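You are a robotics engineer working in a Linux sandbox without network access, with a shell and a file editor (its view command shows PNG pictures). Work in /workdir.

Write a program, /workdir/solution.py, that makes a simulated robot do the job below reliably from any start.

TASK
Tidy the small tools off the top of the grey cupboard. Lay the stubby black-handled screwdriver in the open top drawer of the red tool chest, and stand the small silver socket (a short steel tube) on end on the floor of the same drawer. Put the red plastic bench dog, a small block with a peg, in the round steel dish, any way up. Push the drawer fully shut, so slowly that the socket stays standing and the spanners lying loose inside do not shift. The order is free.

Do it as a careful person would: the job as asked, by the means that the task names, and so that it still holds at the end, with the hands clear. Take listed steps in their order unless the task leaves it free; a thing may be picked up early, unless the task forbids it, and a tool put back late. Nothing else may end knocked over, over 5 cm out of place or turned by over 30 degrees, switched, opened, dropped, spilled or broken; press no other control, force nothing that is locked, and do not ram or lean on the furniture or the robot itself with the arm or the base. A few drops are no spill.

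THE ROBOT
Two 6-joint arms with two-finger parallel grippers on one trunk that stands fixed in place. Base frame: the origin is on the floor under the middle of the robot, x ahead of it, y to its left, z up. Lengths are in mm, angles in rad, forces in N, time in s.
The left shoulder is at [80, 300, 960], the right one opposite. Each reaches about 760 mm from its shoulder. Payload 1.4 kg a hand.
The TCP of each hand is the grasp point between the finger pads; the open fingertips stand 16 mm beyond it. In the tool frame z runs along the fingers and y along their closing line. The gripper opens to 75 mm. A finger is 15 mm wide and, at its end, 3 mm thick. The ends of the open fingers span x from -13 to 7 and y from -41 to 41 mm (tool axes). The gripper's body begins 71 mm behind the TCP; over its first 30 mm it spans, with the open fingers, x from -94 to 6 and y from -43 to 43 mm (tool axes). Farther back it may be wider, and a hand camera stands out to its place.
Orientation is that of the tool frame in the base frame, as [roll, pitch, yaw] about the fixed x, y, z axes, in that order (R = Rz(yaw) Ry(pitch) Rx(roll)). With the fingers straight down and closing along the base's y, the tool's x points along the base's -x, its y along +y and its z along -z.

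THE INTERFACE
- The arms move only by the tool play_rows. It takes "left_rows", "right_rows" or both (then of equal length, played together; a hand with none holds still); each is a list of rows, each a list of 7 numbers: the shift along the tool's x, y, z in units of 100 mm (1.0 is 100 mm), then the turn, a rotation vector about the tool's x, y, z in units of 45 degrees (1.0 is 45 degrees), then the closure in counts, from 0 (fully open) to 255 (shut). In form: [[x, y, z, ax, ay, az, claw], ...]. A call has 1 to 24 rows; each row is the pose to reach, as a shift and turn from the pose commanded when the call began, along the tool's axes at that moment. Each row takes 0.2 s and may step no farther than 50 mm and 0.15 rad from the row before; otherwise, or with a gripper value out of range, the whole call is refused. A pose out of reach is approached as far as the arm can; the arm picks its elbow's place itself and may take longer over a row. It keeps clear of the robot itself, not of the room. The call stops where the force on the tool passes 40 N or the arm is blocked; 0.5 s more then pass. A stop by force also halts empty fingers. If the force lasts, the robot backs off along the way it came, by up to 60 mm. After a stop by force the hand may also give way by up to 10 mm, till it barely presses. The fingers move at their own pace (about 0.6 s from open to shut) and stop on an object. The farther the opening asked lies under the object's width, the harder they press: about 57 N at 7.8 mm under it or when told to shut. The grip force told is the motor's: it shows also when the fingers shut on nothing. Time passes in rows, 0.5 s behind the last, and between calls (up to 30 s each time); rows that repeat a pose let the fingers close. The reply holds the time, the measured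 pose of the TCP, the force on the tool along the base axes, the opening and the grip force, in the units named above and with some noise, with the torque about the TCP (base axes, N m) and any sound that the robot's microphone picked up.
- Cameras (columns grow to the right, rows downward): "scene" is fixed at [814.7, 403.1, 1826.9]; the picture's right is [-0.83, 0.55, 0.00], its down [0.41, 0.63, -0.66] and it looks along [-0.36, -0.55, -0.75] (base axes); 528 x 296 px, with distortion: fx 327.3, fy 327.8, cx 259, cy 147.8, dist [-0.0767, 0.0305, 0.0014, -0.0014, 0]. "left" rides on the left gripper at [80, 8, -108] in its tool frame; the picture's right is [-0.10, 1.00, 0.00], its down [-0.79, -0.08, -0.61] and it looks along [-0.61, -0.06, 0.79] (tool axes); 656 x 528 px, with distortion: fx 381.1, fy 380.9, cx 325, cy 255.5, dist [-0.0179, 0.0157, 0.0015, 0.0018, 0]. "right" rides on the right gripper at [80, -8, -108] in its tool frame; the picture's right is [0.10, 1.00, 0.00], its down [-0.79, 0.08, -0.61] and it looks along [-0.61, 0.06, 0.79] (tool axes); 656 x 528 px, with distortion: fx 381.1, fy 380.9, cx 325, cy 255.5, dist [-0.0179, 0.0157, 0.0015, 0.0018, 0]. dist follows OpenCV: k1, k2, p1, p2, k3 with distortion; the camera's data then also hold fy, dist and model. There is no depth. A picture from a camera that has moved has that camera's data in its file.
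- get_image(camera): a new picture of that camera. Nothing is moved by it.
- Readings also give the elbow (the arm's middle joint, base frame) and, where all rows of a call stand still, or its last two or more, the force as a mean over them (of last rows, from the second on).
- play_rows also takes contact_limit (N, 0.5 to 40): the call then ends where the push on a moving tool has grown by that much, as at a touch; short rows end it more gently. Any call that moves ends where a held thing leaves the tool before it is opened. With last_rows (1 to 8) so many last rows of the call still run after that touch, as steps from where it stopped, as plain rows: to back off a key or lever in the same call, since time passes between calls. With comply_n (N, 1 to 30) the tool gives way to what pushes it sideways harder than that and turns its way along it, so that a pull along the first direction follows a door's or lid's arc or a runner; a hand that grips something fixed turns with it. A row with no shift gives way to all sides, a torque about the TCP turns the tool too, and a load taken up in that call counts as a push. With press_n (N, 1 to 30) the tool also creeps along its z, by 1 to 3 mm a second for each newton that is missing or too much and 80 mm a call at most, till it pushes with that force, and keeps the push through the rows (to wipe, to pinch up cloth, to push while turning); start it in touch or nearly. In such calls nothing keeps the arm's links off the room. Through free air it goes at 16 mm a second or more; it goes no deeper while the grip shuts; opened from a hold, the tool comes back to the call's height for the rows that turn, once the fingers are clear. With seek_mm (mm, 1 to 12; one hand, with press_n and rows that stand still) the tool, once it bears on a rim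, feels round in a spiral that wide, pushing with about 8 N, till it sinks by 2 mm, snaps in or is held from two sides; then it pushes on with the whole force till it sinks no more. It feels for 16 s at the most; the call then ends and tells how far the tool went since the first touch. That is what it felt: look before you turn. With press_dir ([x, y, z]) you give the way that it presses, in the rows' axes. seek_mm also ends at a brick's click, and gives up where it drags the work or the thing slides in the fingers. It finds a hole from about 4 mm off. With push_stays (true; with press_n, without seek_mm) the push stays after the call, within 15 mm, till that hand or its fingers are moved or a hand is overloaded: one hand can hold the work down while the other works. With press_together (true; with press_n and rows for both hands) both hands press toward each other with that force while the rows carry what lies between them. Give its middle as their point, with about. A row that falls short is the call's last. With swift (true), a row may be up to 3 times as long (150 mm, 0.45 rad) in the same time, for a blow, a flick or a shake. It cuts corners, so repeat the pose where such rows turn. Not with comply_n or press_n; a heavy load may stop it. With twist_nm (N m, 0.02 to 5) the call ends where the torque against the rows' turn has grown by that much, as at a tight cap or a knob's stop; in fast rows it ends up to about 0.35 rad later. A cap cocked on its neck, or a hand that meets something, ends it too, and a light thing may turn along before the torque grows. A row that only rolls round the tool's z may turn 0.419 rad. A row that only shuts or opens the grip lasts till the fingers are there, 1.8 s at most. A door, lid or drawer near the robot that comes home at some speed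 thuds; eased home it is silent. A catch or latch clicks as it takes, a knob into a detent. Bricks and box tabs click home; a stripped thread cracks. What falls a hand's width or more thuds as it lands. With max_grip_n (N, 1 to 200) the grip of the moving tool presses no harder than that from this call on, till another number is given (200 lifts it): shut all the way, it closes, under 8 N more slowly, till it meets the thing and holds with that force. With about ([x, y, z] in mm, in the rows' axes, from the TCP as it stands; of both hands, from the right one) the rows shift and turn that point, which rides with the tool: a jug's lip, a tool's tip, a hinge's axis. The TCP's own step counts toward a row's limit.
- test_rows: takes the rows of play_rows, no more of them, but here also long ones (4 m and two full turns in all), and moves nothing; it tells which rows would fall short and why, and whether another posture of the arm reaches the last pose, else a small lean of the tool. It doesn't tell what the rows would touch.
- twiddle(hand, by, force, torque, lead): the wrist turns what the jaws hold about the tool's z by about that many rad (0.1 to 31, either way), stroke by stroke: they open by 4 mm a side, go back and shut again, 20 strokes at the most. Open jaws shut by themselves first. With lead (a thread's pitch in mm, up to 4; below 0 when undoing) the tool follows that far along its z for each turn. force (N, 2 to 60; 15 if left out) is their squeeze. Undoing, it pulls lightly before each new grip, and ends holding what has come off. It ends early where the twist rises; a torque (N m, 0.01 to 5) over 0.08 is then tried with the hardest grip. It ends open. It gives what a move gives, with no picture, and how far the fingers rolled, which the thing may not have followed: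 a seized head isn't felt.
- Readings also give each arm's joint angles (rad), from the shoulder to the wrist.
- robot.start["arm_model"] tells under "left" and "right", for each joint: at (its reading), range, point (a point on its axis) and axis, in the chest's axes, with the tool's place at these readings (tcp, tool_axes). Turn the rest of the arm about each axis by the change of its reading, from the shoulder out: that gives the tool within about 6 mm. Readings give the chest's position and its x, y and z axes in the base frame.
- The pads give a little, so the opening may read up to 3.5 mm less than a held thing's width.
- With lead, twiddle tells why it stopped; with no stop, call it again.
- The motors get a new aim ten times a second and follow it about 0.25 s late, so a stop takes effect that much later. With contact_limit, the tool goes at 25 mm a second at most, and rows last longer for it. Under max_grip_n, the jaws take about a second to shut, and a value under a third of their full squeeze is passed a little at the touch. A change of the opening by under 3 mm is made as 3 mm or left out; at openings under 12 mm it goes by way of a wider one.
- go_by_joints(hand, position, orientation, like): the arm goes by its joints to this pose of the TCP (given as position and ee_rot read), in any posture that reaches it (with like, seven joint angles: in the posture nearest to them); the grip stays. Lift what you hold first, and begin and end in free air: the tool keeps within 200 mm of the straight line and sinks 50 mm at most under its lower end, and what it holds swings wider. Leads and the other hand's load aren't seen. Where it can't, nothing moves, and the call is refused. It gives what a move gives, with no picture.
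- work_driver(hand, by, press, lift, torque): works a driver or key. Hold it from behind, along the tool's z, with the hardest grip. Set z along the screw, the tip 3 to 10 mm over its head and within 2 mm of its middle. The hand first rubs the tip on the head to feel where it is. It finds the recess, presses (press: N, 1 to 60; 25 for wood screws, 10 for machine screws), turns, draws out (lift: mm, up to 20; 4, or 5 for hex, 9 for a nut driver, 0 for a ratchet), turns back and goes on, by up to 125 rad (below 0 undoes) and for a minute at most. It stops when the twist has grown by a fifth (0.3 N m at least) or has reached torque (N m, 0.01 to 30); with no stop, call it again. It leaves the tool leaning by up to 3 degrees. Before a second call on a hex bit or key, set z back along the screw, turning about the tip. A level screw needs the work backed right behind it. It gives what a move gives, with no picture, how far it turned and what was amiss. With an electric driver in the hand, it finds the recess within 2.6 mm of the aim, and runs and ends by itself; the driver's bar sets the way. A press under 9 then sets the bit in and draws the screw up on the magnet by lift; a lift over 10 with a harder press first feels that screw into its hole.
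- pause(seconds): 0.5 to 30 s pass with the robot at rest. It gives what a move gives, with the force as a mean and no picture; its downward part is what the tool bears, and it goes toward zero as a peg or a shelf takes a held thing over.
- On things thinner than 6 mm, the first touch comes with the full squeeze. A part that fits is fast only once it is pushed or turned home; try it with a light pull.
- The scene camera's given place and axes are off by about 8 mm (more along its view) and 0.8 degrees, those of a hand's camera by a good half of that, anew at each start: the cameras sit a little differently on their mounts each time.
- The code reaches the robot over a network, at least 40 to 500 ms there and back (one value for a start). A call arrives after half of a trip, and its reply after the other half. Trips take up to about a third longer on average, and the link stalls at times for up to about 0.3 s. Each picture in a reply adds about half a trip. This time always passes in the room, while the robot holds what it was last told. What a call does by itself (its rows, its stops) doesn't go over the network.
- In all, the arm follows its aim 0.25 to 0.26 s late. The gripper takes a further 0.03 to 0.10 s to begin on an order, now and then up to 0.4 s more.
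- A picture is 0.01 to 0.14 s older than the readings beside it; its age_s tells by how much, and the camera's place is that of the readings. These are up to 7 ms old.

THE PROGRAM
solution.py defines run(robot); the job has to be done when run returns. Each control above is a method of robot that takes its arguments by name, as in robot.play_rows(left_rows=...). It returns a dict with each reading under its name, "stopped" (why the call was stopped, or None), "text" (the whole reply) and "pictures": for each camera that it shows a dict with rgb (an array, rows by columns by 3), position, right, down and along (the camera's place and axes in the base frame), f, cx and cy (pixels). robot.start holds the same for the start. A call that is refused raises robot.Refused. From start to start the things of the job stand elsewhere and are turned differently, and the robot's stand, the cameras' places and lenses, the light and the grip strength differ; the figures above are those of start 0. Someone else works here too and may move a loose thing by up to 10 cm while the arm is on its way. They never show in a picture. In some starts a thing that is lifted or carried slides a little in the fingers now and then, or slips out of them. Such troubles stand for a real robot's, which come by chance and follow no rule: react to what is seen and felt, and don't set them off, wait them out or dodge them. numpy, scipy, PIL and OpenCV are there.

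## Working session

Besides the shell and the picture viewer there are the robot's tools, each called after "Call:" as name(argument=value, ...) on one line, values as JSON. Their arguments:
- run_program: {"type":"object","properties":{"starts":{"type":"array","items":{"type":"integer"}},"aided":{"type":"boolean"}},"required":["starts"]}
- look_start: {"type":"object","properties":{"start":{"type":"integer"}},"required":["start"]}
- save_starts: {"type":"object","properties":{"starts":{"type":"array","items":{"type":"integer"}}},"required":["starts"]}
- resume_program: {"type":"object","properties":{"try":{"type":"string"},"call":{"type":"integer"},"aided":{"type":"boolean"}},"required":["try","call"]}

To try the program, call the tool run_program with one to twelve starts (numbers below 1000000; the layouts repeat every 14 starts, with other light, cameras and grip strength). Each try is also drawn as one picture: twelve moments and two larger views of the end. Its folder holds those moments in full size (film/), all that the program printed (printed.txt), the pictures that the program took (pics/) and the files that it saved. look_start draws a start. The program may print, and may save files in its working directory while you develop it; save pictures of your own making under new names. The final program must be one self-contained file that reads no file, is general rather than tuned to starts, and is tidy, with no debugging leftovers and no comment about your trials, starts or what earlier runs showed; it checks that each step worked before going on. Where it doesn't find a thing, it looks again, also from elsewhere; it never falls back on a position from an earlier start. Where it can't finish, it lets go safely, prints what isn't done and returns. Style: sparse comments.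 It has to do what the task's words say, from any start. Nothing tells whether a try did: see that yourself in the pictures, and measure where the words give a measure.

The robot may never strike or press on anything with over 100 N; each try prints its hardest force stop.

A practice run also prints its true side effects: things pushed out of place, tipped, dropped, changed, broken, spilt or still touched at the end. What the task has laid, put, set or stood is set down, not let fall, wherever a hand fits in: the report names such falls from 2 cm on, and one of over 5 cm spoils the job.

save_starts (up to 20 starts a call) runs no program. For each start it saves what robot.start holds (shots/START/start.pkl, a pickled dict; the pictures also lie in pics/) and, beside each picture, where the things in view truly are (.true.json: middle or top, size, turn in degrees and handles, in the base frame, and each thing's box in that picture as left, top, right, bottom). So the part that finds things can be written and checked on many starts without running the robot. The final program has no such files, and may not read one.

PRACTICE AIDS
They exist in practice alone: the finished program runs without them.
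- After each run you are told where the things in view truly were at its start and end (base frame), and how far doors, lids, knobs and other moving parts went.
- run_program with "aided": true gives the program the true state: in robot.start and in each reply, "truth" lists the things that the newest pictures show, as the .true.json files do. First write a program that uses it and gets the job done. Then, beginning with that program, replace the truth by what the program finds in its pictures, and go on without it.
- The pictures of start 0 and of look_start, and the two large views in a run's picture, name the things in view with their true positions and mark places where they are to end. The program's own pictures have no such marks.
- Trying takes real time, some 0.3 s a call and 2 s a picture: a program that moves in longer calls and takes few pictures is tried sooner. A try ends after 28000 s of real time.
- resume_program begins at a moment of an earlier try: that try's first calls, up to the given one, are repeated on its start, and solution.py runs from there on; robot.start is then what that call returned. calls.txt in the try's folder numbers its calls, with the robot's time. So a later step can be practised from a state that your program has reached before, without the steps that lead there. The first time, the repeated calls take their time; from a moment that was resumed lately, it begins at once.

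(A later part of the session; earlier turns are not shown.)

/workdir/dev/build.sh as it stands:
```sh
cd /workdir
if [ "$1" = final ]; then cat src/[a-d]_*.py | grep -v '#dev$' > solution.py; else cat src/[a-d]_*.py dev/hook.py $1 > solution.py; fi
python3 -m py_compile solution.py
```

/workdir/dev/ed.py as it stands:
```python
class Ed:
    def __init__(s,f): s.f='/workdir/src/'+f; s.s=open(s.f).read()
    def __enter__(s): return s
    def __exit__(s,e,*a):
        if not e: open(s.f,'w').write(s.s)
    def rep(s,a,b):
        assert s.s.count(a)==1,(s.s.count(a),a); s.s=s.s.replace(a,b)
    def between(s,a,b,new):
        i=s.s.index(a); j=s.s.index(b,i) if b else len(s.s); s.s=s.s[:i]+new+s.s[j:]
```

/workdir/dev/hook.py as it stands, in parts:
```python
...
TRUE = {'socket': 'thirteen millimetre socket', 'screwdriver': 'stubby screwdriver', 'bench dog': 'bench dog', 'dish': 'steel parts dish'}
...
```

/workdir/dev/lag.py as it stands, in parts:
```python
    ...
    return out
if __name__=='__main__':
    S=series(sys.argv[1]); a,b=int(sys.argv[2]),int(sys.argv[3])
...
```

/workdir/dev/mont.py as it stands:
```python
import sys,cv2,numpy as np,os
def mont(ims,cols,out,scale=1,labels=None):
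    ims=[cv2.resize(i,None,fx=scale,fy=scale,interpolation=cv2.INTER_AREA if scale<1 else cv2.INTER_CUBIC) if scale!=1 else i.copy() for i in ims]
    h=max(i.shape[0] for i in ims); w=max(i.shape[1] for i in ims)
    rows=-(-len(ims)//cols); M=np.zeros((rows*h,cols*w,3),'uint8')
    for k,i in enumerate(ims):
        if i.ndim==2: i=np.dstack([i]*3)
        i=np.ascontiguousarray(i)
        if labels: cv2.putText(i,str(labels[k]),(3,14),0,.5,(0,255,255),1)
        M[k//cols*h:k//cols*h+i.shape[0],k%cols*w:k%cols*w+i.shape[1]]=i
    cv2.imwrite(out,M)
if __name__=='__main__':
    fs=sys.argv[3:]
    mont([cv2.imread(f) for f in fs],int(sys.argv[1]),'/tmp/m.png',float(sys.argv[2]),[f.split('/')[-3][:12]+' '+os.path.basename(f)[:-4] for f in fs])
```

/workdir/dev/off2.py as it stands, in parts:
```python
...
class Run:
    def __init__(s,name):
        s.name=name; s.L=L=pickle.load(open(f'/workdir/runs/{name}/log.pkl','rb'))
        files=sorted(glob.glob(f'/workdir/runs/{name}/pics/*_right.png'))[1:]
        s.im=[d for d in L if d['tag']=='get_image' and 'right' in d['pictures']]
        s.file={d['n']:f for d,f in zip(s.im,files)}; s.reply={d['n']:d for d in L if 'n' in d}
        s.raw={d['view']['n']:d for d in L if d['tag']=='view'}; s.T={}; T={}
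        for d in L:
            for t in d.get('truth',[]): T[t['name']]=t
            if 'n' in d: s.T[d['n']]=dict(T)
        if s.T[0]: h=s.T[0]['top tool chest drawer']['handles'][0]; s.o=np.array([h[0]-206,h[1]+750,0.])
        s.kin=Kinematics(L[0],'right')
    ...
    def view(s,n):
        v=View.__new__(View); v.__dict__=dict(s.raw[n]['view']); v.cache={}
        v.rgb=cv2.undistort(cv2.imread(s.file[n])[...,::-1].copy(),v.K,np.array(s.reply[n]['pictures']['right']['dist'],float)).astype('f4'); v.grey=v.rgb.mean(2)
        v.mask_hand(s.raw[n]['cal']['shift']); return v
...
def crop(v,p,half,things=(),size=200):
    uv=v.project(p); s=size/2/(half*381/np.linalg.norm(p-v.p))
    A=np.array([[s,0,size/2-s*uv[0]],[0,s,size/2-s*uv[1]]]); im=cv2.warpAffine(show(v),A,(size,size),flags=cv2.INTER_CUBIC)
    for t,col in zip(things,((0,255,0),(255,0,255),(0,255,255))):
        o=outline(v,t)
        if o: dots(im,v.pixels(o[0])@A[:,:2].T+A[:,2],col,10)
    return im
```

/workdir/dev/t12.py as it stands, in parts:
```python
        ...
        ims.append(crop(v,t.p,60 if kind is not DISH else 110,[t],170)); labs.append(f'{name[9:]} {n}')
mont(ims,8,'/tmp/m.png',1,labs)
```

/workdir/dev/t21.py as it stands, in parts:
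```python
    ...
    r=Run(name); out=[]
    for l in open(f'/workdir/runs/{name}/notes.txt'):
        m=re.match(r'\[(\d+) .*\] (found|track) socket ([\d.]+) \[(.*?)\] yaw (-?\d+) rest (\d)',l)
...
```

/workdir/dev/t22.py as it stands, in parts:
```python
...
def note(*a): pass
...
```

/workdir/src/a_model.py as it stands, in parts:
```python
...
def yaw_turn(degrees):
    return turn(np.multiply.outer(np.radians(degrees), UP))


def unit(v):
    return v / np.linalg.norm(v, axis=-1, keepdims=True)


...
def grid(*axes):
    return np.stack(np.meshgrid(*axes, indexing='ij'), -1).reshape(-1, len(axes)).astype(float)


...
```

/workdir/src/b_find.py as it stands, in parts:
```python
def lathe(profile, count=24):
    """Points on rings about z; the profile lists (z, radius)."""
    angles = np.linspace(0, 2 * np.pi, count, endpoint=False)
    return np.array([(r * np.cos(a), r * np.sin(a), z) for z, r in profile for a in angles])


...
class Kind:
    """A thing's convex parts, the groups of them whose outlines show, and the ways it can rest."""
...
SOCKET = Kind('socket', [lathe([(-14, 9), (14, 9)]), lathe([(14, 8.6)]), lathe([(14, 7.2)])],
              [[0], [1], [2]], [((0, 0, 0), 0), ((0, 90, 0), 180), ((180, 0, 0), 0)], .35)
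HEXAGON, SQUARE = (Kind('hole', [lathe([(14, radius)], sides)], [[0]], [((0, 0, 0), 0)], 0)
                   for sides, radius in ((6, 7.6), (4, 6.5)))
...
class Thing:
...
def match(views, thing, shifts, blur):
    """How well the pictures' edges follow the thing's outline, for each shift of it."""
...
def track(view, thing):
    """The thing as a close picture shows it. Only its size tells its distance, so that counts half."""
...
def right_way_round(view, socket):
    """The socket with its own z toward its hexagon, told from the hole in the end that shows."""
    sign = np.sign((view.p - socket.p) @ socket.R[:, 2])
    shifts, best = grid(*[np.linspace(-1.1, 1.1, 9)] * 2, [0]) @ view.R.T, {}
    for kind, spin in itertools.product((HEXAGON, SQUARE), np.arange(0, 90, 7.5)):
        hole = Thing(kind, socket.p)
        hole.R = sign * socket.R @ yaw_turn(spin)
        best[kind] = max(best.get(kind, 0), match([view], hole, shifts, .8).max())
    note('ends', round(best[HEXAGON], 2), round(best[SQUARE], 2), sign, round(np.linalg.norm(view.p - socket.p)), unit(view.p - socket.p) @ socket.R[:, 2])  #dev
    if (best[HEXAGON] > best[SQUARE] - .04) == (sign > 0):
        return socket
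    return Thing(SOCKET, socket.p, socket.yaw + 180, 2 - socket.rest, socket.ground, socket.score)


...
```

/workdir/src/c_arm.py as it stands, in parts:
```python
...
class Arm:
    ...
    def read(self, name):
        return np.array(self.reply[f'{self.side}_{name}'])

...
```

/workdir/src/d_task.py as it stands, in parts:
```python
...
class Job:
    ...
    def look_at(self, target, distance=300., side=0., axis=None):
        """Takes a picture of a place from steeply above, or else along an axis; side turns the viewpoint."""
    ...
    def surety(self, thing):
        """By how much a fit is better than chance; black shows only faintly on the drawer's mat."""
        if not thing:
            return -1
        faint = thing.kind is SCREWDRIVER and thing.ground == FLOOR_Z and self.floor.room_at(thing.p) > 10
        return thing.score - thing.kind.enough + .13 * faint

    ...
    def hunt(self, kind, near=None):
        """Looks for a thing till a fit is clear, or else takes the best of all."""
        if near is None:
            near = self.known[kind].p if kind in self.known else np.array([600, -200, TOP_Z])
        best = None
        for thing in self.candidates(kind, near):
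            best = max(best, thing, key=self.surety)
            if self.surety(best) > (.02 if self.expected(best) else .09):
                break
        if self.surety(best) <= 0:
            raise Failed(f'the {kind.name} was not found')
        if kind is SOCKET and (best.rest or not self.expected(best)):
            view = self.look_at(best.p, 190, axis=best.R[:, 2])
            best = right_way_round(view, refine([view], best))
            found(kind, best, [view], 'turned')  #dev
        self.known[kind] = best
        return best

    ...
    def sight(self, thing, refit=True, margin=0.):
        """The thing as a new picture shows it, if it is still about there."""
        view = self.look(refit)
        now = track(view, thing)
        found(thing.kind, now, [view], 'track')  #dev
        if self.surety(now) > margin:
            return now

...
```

```bash
cd /workdir && cat > dev/t20.py <<'E'
from off2 import *
import re
def fits(name):
    for l in open(f'/workdir/runs/{name}/notes.txt'):
        m=re.match(r'\[(\d+) .*\] (found|track|turned) socket ([\d.]+) \[(.*?)\] yaw (-?\d+) rest (\d)',l)
        if m: yield int(m[1]),m[2],Thing(SOCKET,np.array(m[4].split(),float),float(m[5]),int(m[6]),score=float(m[3]))
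if __name__=='__main__':
    r=Run('018_start38'); ims=[]
    for n,w,th in fits('018_start38'):
        if n in (21,23,25,31,37,49):
            v=r.view(n)
            for t in ((),(th,)):
                im=crop(v,th.p,26,t,size=250); cv2.putText(im,str(n),(3,14),0,.5,(0,255,0)); ims.append(im)
    cv2.imwrite('/tmp/m.png',np.vstack([np.hstack(ims[i:i+4]) for i in range(0,12,4)]))
E
cd dev; ls ../runs/018_start38/pics | head -5; ls ../runs/018_start38/pics | wc -l; python3 t20.py
```

```text
228_right.json
228_right.png
230_right.json
230_right.png
232_right.json
64
```

```bash
cd /workdir/dev && python3 - <<'E'
s=open('off2.py').read()
s=s.replace("pics/*_right.png'))[1:]","pics/*_right.png'),key=lambda f:int(f.split('/')[-1].split('_')[0]))")
s=s.replace("zip(s.im,files)","zip(s.im,files[len(files)-len(s.im):])")
s=s.replace("if s.T[0]: h=s.T[0]['top tool chest drawer']['handles'][0];","h=[T['top tool chest drawer']['handles'][0] for T in s.T.values() if 'top tool chest drawer' in T]\n        if h: h=h[0];")
open('off2.py','w').write(s)
E
python3 t20.py
```

```text
(no output)
```

View /tmp/m.png

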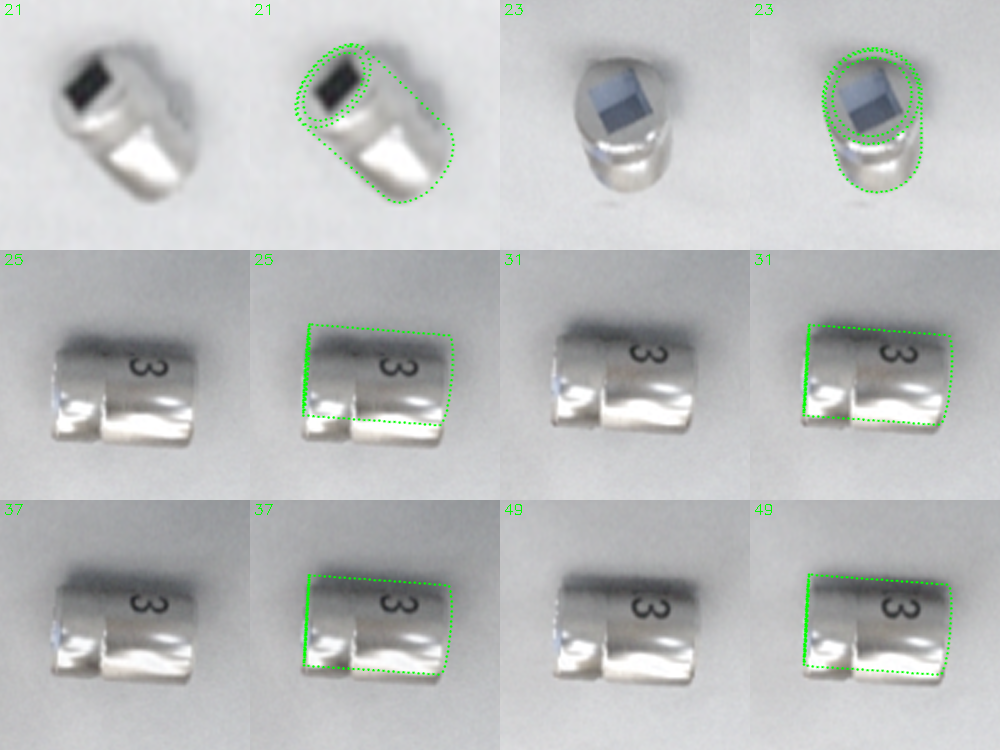

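```bash
cd /workdir/dev && cat > t21.py <<'E'
from t20 import *
import os
S=[]
for name in sorted(os.listdir('/workdir/runs')):
    if name[:3] not in ('015','016','017','018'): continue
    r=Run(name)
    for n,w,th in fits(name):
        if th.score<.33 or n not in r.raw or n<18: continue
        v=r.view(n); d=v.p-th.p
        if np.linalg.norm(d)<230 and abs(unit(d)@th.R[:,2])>.6: S.append((name[4:],n,v,track(v,th),name.endswith('38') and (n>180 or name[2]=='8')))
def ends(view, socket, blur, ws):
    R = socket.R * np.sign((view.p - socket.p) @ socket.R[:, 2])
    scores = []
    for kind,w in zip((HEXAGON,SQUARE),ws):
        shifts = grid(*[np.linspace(-w, w, 11)] * 2, [0]) @ view.R.T
        hole = Thing(kind, socket.p); best=0
        for spin in np.arange(0, 90, 7.5):
            hole.R = R @ yaw_turn(spin)
            best=max(best, match([view], hole, shifts, blur).max())
        scores.append(best)
    return scores
sq=np.array([s[4] for s in S]); np.set_printoptions(precision=2)
for blur,ws in [(.8,(1.1,1.1)),(.8,(1.1,2)),(.8,(1.5,2)),(.8,(2,2)),(.6,(1.1,2)),(.6,(2,2))]:
    a=np.array([ends(s[2],s[3],blur,ws) for s in S]); d=a[:,0]-a[:,1]
    print(blur,ws,'hex',(~sq).sum(),np.sort(d[~sq])[:5],a[~sq].mean(0),'sq',np.sort(d[sq])[-6:],a[sq].mean(0))
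E
python3 t21.py
```

```text
0.8 (1.1, 1.1) hex 46 [-0.08 -0.06  0.    0.06  0.06] [0.52 0.24] sq [-0.13 -0.12 -0.12 -0.11 -0.1   0.03] [0.25 0.4 ]
0.8 (1.1, 2) hex 46 [-0.11 -0.1  -0.01  0.02  0.04] [0.52 0.27] sq [-0.13 -0.13 -0.12 -0.12 -0.11 -0.09] [0.25 0.4 ]
0.8 (1.5, 2) hex 46 [-0.1  -0.1   0.02  0.03  0.03] [0.52 0.27] sq [-0.09 -0.08 -0.07 -0.07 -0.07 -0.05] [0.29 0.4 ]
0.8 (2, 2) hex 46 [-0.07 -0.07  0.02  0.03  0.03] [0.52 0.27] sq [-0.08 -0.08 -0.07 -0.05 -0.05 -0.05] [0.31 0.4 ]
0.6 (1.1, 2) hex 46 [-0.08 -0.07 -0.03  0.02  0.02] [0.5  0.26] sq [-0.14 -0.13 -0.13 -0.13 -0.11 -0.11] [0.23 0.39]
0.6 (2, 2) hex 46 [-0.06 -0.05  0.01  0.01  0.01] [0.5  0.26] sq [-0.08 -0.08 -0.08 -0.06 -0.06 -0.06] [0.29 0.39]
```

```bash
cd /workdir/dev && python3 - <<'E'
s=open('t21.py').read()
s=s[:s.index('def ends')]+'''
def ends(view, socket, blur, w, rim, body):
    R = socket.R * np.sign((view.p - socket.p) @ socket.R[:, 2])
    scores = []
    for sides, radius in ((6, 7.6), (4, 6.5)):
        kind=Kind('end',[lathe([(14, radius)], sides), lathe([(14, rim)])]+SOCKET.parts[:1],[[0],[1]]+[[2]]*body,[((0,0,0),0)],0)
        shifts = grid(*[np.arange(-w, w+.1, .4)] * 2, [0]) @ view.R.T
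        hole = Thing(kind, socket.p); best=0
        for spin in np.arange(0, 90, 7.5):
            hole.R = R @ yaw_turn(spin)
            best=max(best, match([view], hole, shifts, blur).max())
        scores.append(best)
    return scores
sq=np.array([s[4] for s in S]); np.set_printoptions(precision=3)
for c in [(.8,3,8.7,0),(.8,3,9,0),(.8,3,8.3,0),(.6,3,8.7,0),(.8,3,8.7,1)]:
    a=np.array([ends(s[2],s[3],*c) for s in S]); d=a[:,0]-a[:,1]
    print(c,'hex',(~sq).sum(),np.sort(d[~sq])[:5],a[~sq].mean(0),'sq',np.sort(d[sq])[-6:],a[sq].mean(0),[S[i][:2] for i in np.argsort(d+9*sq)[:3]])
'''
open('t21.py','w').write(s)
E
python3 t21.py
```

```text
(0.8, 3, 8.7, 0) hex 46 [-0.048 -0.029 -0.017  0.021  0.026] [0.492 0.376] sq [-0.106 -0.105 -0.104 -0.102 -0.097 -0.095] [0.269 0.392] [('start22', 168), ('start22', 137), ('start22', 137)]
(0.8, 3, 9, 0) hex 46 [-0.055 -0.029 -0.022  0.017  0.021] [0.488 0.368] sq [-0.105 -0.097 -0.096 -0.095 -0.087 -0.078] [0.287 0.4  ] [('start22', 168), ('start22', 137), ('start22', 137)]
(0.8, 3, 8.3, 0) hex 46 [-0.047 -0.02  -0.016  0.011  0.015] [0.489 0.381] sq [-0.122 -0.117 -0.099 -0.078 -0.072 -0.066] [0.255 0.376] [('start22', 168), ('start22', 137), ('start22', 137)]
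(0.6, 3, 8.7, 0) hex 46 [-0.041 -0.022 -0.02   0.016  0.016] [0.466 0.354] sq [-0.105 -0.104 -0.103 -0.099 -0.097 -0.095] [0.252 0.373] [('start22', 168), ('start22', 137), ('start22', 137)]
(0.8, 3, 8.7, 1) hex 46 [-0.033 -0.008 -0.008  0.001  0.007] [0.388 0.331] sq [-0.073 -0.072 -0.068 -0.061 -0.059 -0.042] [0.32  0.398] [('start22', 168), ('start22', 137), ('start22', 137)]
```

```bash
cd /workdir/dev && cat > t23.py <<'E'
from t20 import *
r=Run('015_start22'); ims=[]
for n,w,th in fits('015_start22'):
    if n in (137,168):
        v=r.view(n); t=track(v,th); print(n,w,th.p,th.rest,th.score,t.p,t.score,r.T[n][TRUE[SOCKET]])
        for tt in ((),(th,t)): ims.append(crop(v,th.p,26,tt,size=200))
cv2.imwrite('/tmp/m.png',np.hstack(ims))
E
python3 t23.py
```

```text
137 found [ 571.9 -279.4  913.2] 0 0.42 [ 579.3 -275.7  920.8] 0.12911263719089408 {'name': 'thirteen millimetre socket', 'centre': [521.0, -280.0, 914.0], 'size': [19.0, 18.0, 28.0], 'yaw': -87.0, 'tilt': 0, 'foot_top_z': [900.0, 928.0]}
137 found [ 572.  -279.2  913. ] 0 0.42 [ 579.2 -275.8  920.9] 0.12559626787245032 {'name': 'thirteen millimetre socket', 'centre': [521.0, -280.0, 914.0], 'size': [19.0, 18.0, 28.0], 'yaw': -87.0, 'tilt': 0, 'foot_top_z': [900.0, 928.0]}
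168 found [ 423.5 -633.6  865.3] 0 0.46 [ 417.8 -642.7  865.5] 0.09256923255878231 {'name': 'thirteen millimetre socket', 'centre': [374.0, -633.0, 866.0], 'size': [19.0, 18.0, 28.0], 'yaw': -176.0, 'tilt': 0, 'foot_top_z': [852.0, 880.0]}
```

```bash
cd /workdir/dev && python3 - <<'E'
from off2 import *
for name in ('015_start22','016_start22','017_start38','018_start38'):
    r=Run(name); files=sorted(glob.glob(f'/workdir/runs/{name}/pics/*_right.png'))
    print(name,len(files),len(r.im),[f.split('/')[-1][:3] for f in files[:4]+files[-3:]],[d['n'] for d in r.im[:3]+r.im[-3:]])
E
```

```text
015_start22 39 37 ['000', '005', '007', '009', '190', '197', '283'] [4, 6, 8, 151, 162, 168]
016_start22 52 50 ['000', '005', '007', '009', '183', '189', '271'] [4, 6, 8, 147, 154, 160]
017_start38 71 69 ['000', '005', '007', '010', '255', '263', '350'] [4, 6, 8, 213, 220, 227]
018_start38 32 32 ['228', '230', '232', '234', '293', '295', '298'] [5, 7, 9, 63, 65, 67]
```

```bash
cd /workdir/dev && sed -i "s/zip(s.im,files\[len(files)-len(s.im):\])/zip(s.im,[f for f in files if '\/000_' not in f])/" off2.py && sed -i 's/<230 and/<275 and/; s/for c in \[.*/for c in [(.8,3,8.7,0),(.6,3,8.7,0),(.8,2,8.7,0)]:/' t21.py && python3 t21.py
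```

```text
(0.8, 3, 8.7, 0) hex 71 [-0.002  0.016  0.041  0.05   0.05 ] [0.533 0.411] sq [-0.11  -0.106 -0.104 -0.102 -0.097 -0.095] [0.3   0.422] [('start11', 90), ('start11', 86), ('start33', 120)]
(0.6, 3, 8.7, 0) hex 71 [-0.013  0.005  0.036  0.047  0.047] [0.512 0.391] sq [-0.125 -0.114 -0.105 -0.099 -0.097 -0.095] [0.28 0.41] [('start11', 90), ('start11', 86), ('start33', 120)]
(0.8, 2, 8.7, 0) hex 71 [-0.003  0.016  0.043  0.049  0.053] [0.534 0.411] sq [-0.112 -0.11  -0.109 -0.097 -0.096 -0.083] [0.3   0.425] [('start11', 90), ('start11', 86), ('start33', 120)]
```

```bash
cd /workdir && python3 - <<'E'
import sys; sys.path.insert(0,'dev')
from ed import Ed
with Ed('b_find.py') as e:
    e.rep("HEXAGON, SQUARE = (Kind('hole', [lathe([(14, radius)], sides)], [[0]], [((0, 0, 0), 0)], 0)",
          "HEXAGON, SQUARE = (Kind('end', [lathe([(14, radius)], sides), lathe([(14, 8.7)])], [[0], [1]], [((0, 0, 0), 0)], 0)")
    e.between("    sign = np.sign((view.p - socket.p)","    note('ends'",'''    sign, centre = np.sign((view.p - socket.p) @ socket.R[:, 2]), track(view, socket).p
    shifts, best = grid(*[np.arange(-4, 4.1, .4)] * 2, [0]) @ view.R.T, {}
    for kind, spin in itertools.product((HEXAGON, SQUARE), np.arange(0, 90, 7.5)):
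        end = Thing(kind, centre)
        end.R = sign * socket.R @ yaw_turn(spin)
        best[kind] = max(best.get(kind, 0), match([view], end, shifts, .8).max())
''')
with Ed('d_task.py') as e:
    e.between("            view = self.look_at(best.p, 190","        self.known[kind] = best",'''            best = right_way_round(self.look_at(best.p, 190, axis=best.R[:, 2]), best)
''')
    e.rep('''        if self.surety(now) > margin:
''','''        if self.surety(now) > margin - .18 * (thing.kind is SOCKET and thing.rest == 1):
''')
E
sh dev/build.sh dev/onlysock.py
```

```text
(no output)
```

Call:
resume_program(try="017_start38", call=189, aided=true)

```text
start 38: the program ran to its end; ended at 609 s after 96 calls; force stops 0; side effects: none; picture: runs/019_start38/film.png
truly, at the start (base frame, mm): thirteen millimetre socket middle [601.0, -107.0, 914.0], turned -28.0 degrees; top tool chest drawer inside top [459.0, -750.0, 852.0], turned -90.0 degrees; stubby screwdriver middle [695.0, -252.0, 916.0], turned 165.0 degrees; bench dog middle [701.0, -44.0, 920.0], turned -139.0 degrees; steel parts dish middle [634.0, 114.0, 921.0], turned 5.0 degrees; top tool chest drawer middle [369.0, -750.0, 872.0], slid to 250.0 (shut 0.0, open 375.0); ten millimetre spanner middle [458.0, -583.0, 855.0], turned 108.0 degrees; measuring jug middle [638.0, 317.0, 972.0], turned -120.0 degrees; twelve millimetre spanner middle [409.0, -700.0, 856.0], turned -179.0 degrees; shop towel middle [677.0, -601.0, 961.0], its own corners [[814.0, -446.0, 961.0], [533.0, -463.0, 961.0], [545.0, -747.0, 962.0], [826.0, -730.0, 961.0]], 100% lying open; left cupboard door middle [507.0, 195.0, 470.0], turned to 0.0 degrees (shut 0.0, open 105.0); motor oil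 bottle middle [828.0, 300.0, 1011.0], turned -90.0 degrees
truly, at the end (base frame, mm): thirteen millimetre socket middle [385.0, -504.0, 866.0], turned -151.0 degrees; top tool chest drawer inside top [459.0, -750.0, 852.0], turned -90.0 degrees; stubby screwdriver middle [383.0, -609.0, 869.0], turned 133.0 degrees; bench dog middle [617.0, 123.0, 931.0], turned 24.0 degrees; steel parts dish middle [634.0, 114.0, 921.0], turned 5.0 degrees; top tool chest drawer middle [369.0, -750.0, 872.0], slid to 249.9 (shut 0.0, open 375.0); ten millimetre spanner middle [458.0, -583.0, 855.0], turned 108.0 degrees; twelve millimetre spanner middle [409.0, -700.0, 856.0], turned -179.0 degrees; measuring jug middle [638.0, 317.0, 972.0], turned -120.0 degrees; fourteen millimetre spanner middle [409.0, -785.0, 856.0], turned -180.0 degrees; shop towel middle [677.0, -601.0, 961.0], its own corners [[814.0, -446.0, 961.0], [533.0, -463.0, 961.0], [545.0, -747.0, 962.0], [826.0, -730.0, 961.0]], 100% lying open; seventeen millimetre spanner middle [409.0, -870.0, 857.0], turned 178.0 degrees; second tool chest drawer middle [619.0, -750.0, 779.0], slid to 0.0 (shut 0.0, open 375.0); left cupboard door middle [507.0, 195.0, 470.0], turned to 0.0 degrees (shut 0.0, open 105.0); motor oil bottle middle [828.0, 300.0, 1011.0], turned -90.0 degrees
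truly, parts that move: top tool chest drawer slides from 0 (shut) to 375 (open) mm: 250 at the start, 249.9 to 250 on the way, 249.9 at the end; left cupboard door turns from 0 (shut) to 105 (open) degrees: 0 at the start, 0 to 0 on the way, 0 at the end; second tool chest drawer slides from 0 (shut) to 375 (open) mm: 0 at the start, 0 to 0 on the way, 0 at the end; bottom third parts cabinet drawer slides from 0 (shut) to 125 (open) mm: 0 at the start, 0 to 0 on the way, 0 at the end; bottom right parts cabinet drawer slides from 0 (shut) to 125 (open) mm: 0 at the start, 0 to 0 on the way, 0 at the end; bottom second parts cabinet drawer slides from 0 (shut) to 125 (open) mm: 0 at the start, 0 to 0 on the way, 0 at the end; third third parts cabinet drawer slides from 0 (shut) to 125 (open) mm: 0 at the start, 0 to 0 on the way, 0 at the end; bottom left parts cabinet drawer slides from 0 (shut) to 125 (open) mm: 0 at the start, 0 to 0 on the way, 0 at the end
None
```

```bash
cd /workdir && python3 dev/sum.py 019_start38; grep "ends" runs/019_start38/notes.txt
```

```text
## 019_start38 loc 0.401 138 257 | 17 dish 0.41 [630 108 923] err [-3.5 -5.8 2.] | 17 dog 0.26 [638 152 932] yaw 116 err [21.8 29.7 -9.5] tilt 61 | 17 sd 0.33 [571 102 917] yaw 303 err [203 689 45.6] | 17 socket 0.24 [744 266 913] err [159 434 5.6] tilt 90 | 21 socket 0.49 [583 -169 908] yaw 71 rest 1 err [-1.2 -1.4 0.6] tilt 90 | 23 grasp socket False 7.69 28 lean 30 skew 90 | 45 grip 27.4 tr 0.30..0.19 x9 [2.73 -3.05 3.19] lift 27.4 arr 27.4 | down x5 [0. -0.8 -0.3] | 64 socket 0.50 [547 -235 907] yaw 160 rest 1 err [-0.2 1. -0.8] tilt 90 | 66 grasp socket True 8.89 18 lean 57 skew 0 | 78 grip 18.2 tr 0.46..0.45 x4 [1.94 0.14 -0.57] lift 18.2 arr 18.2 | down x3 [0.6 0.7 5.] | 96 socket 0.55 [383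 -503 867] err [-1.4 0.7 1.5] | end 96 608s cpu41
[23 463s cpu16] ends 0.25 0.37 -1.0 205 -0.9268217166543227
[66 543s cpu29] ends 0.44 0.3 1.0 202 0.8993610224668838
```

```bash
cd /workdir && sh dev/build.sh && cp -r src /tmp/src_020
```

```text
(no output)
```

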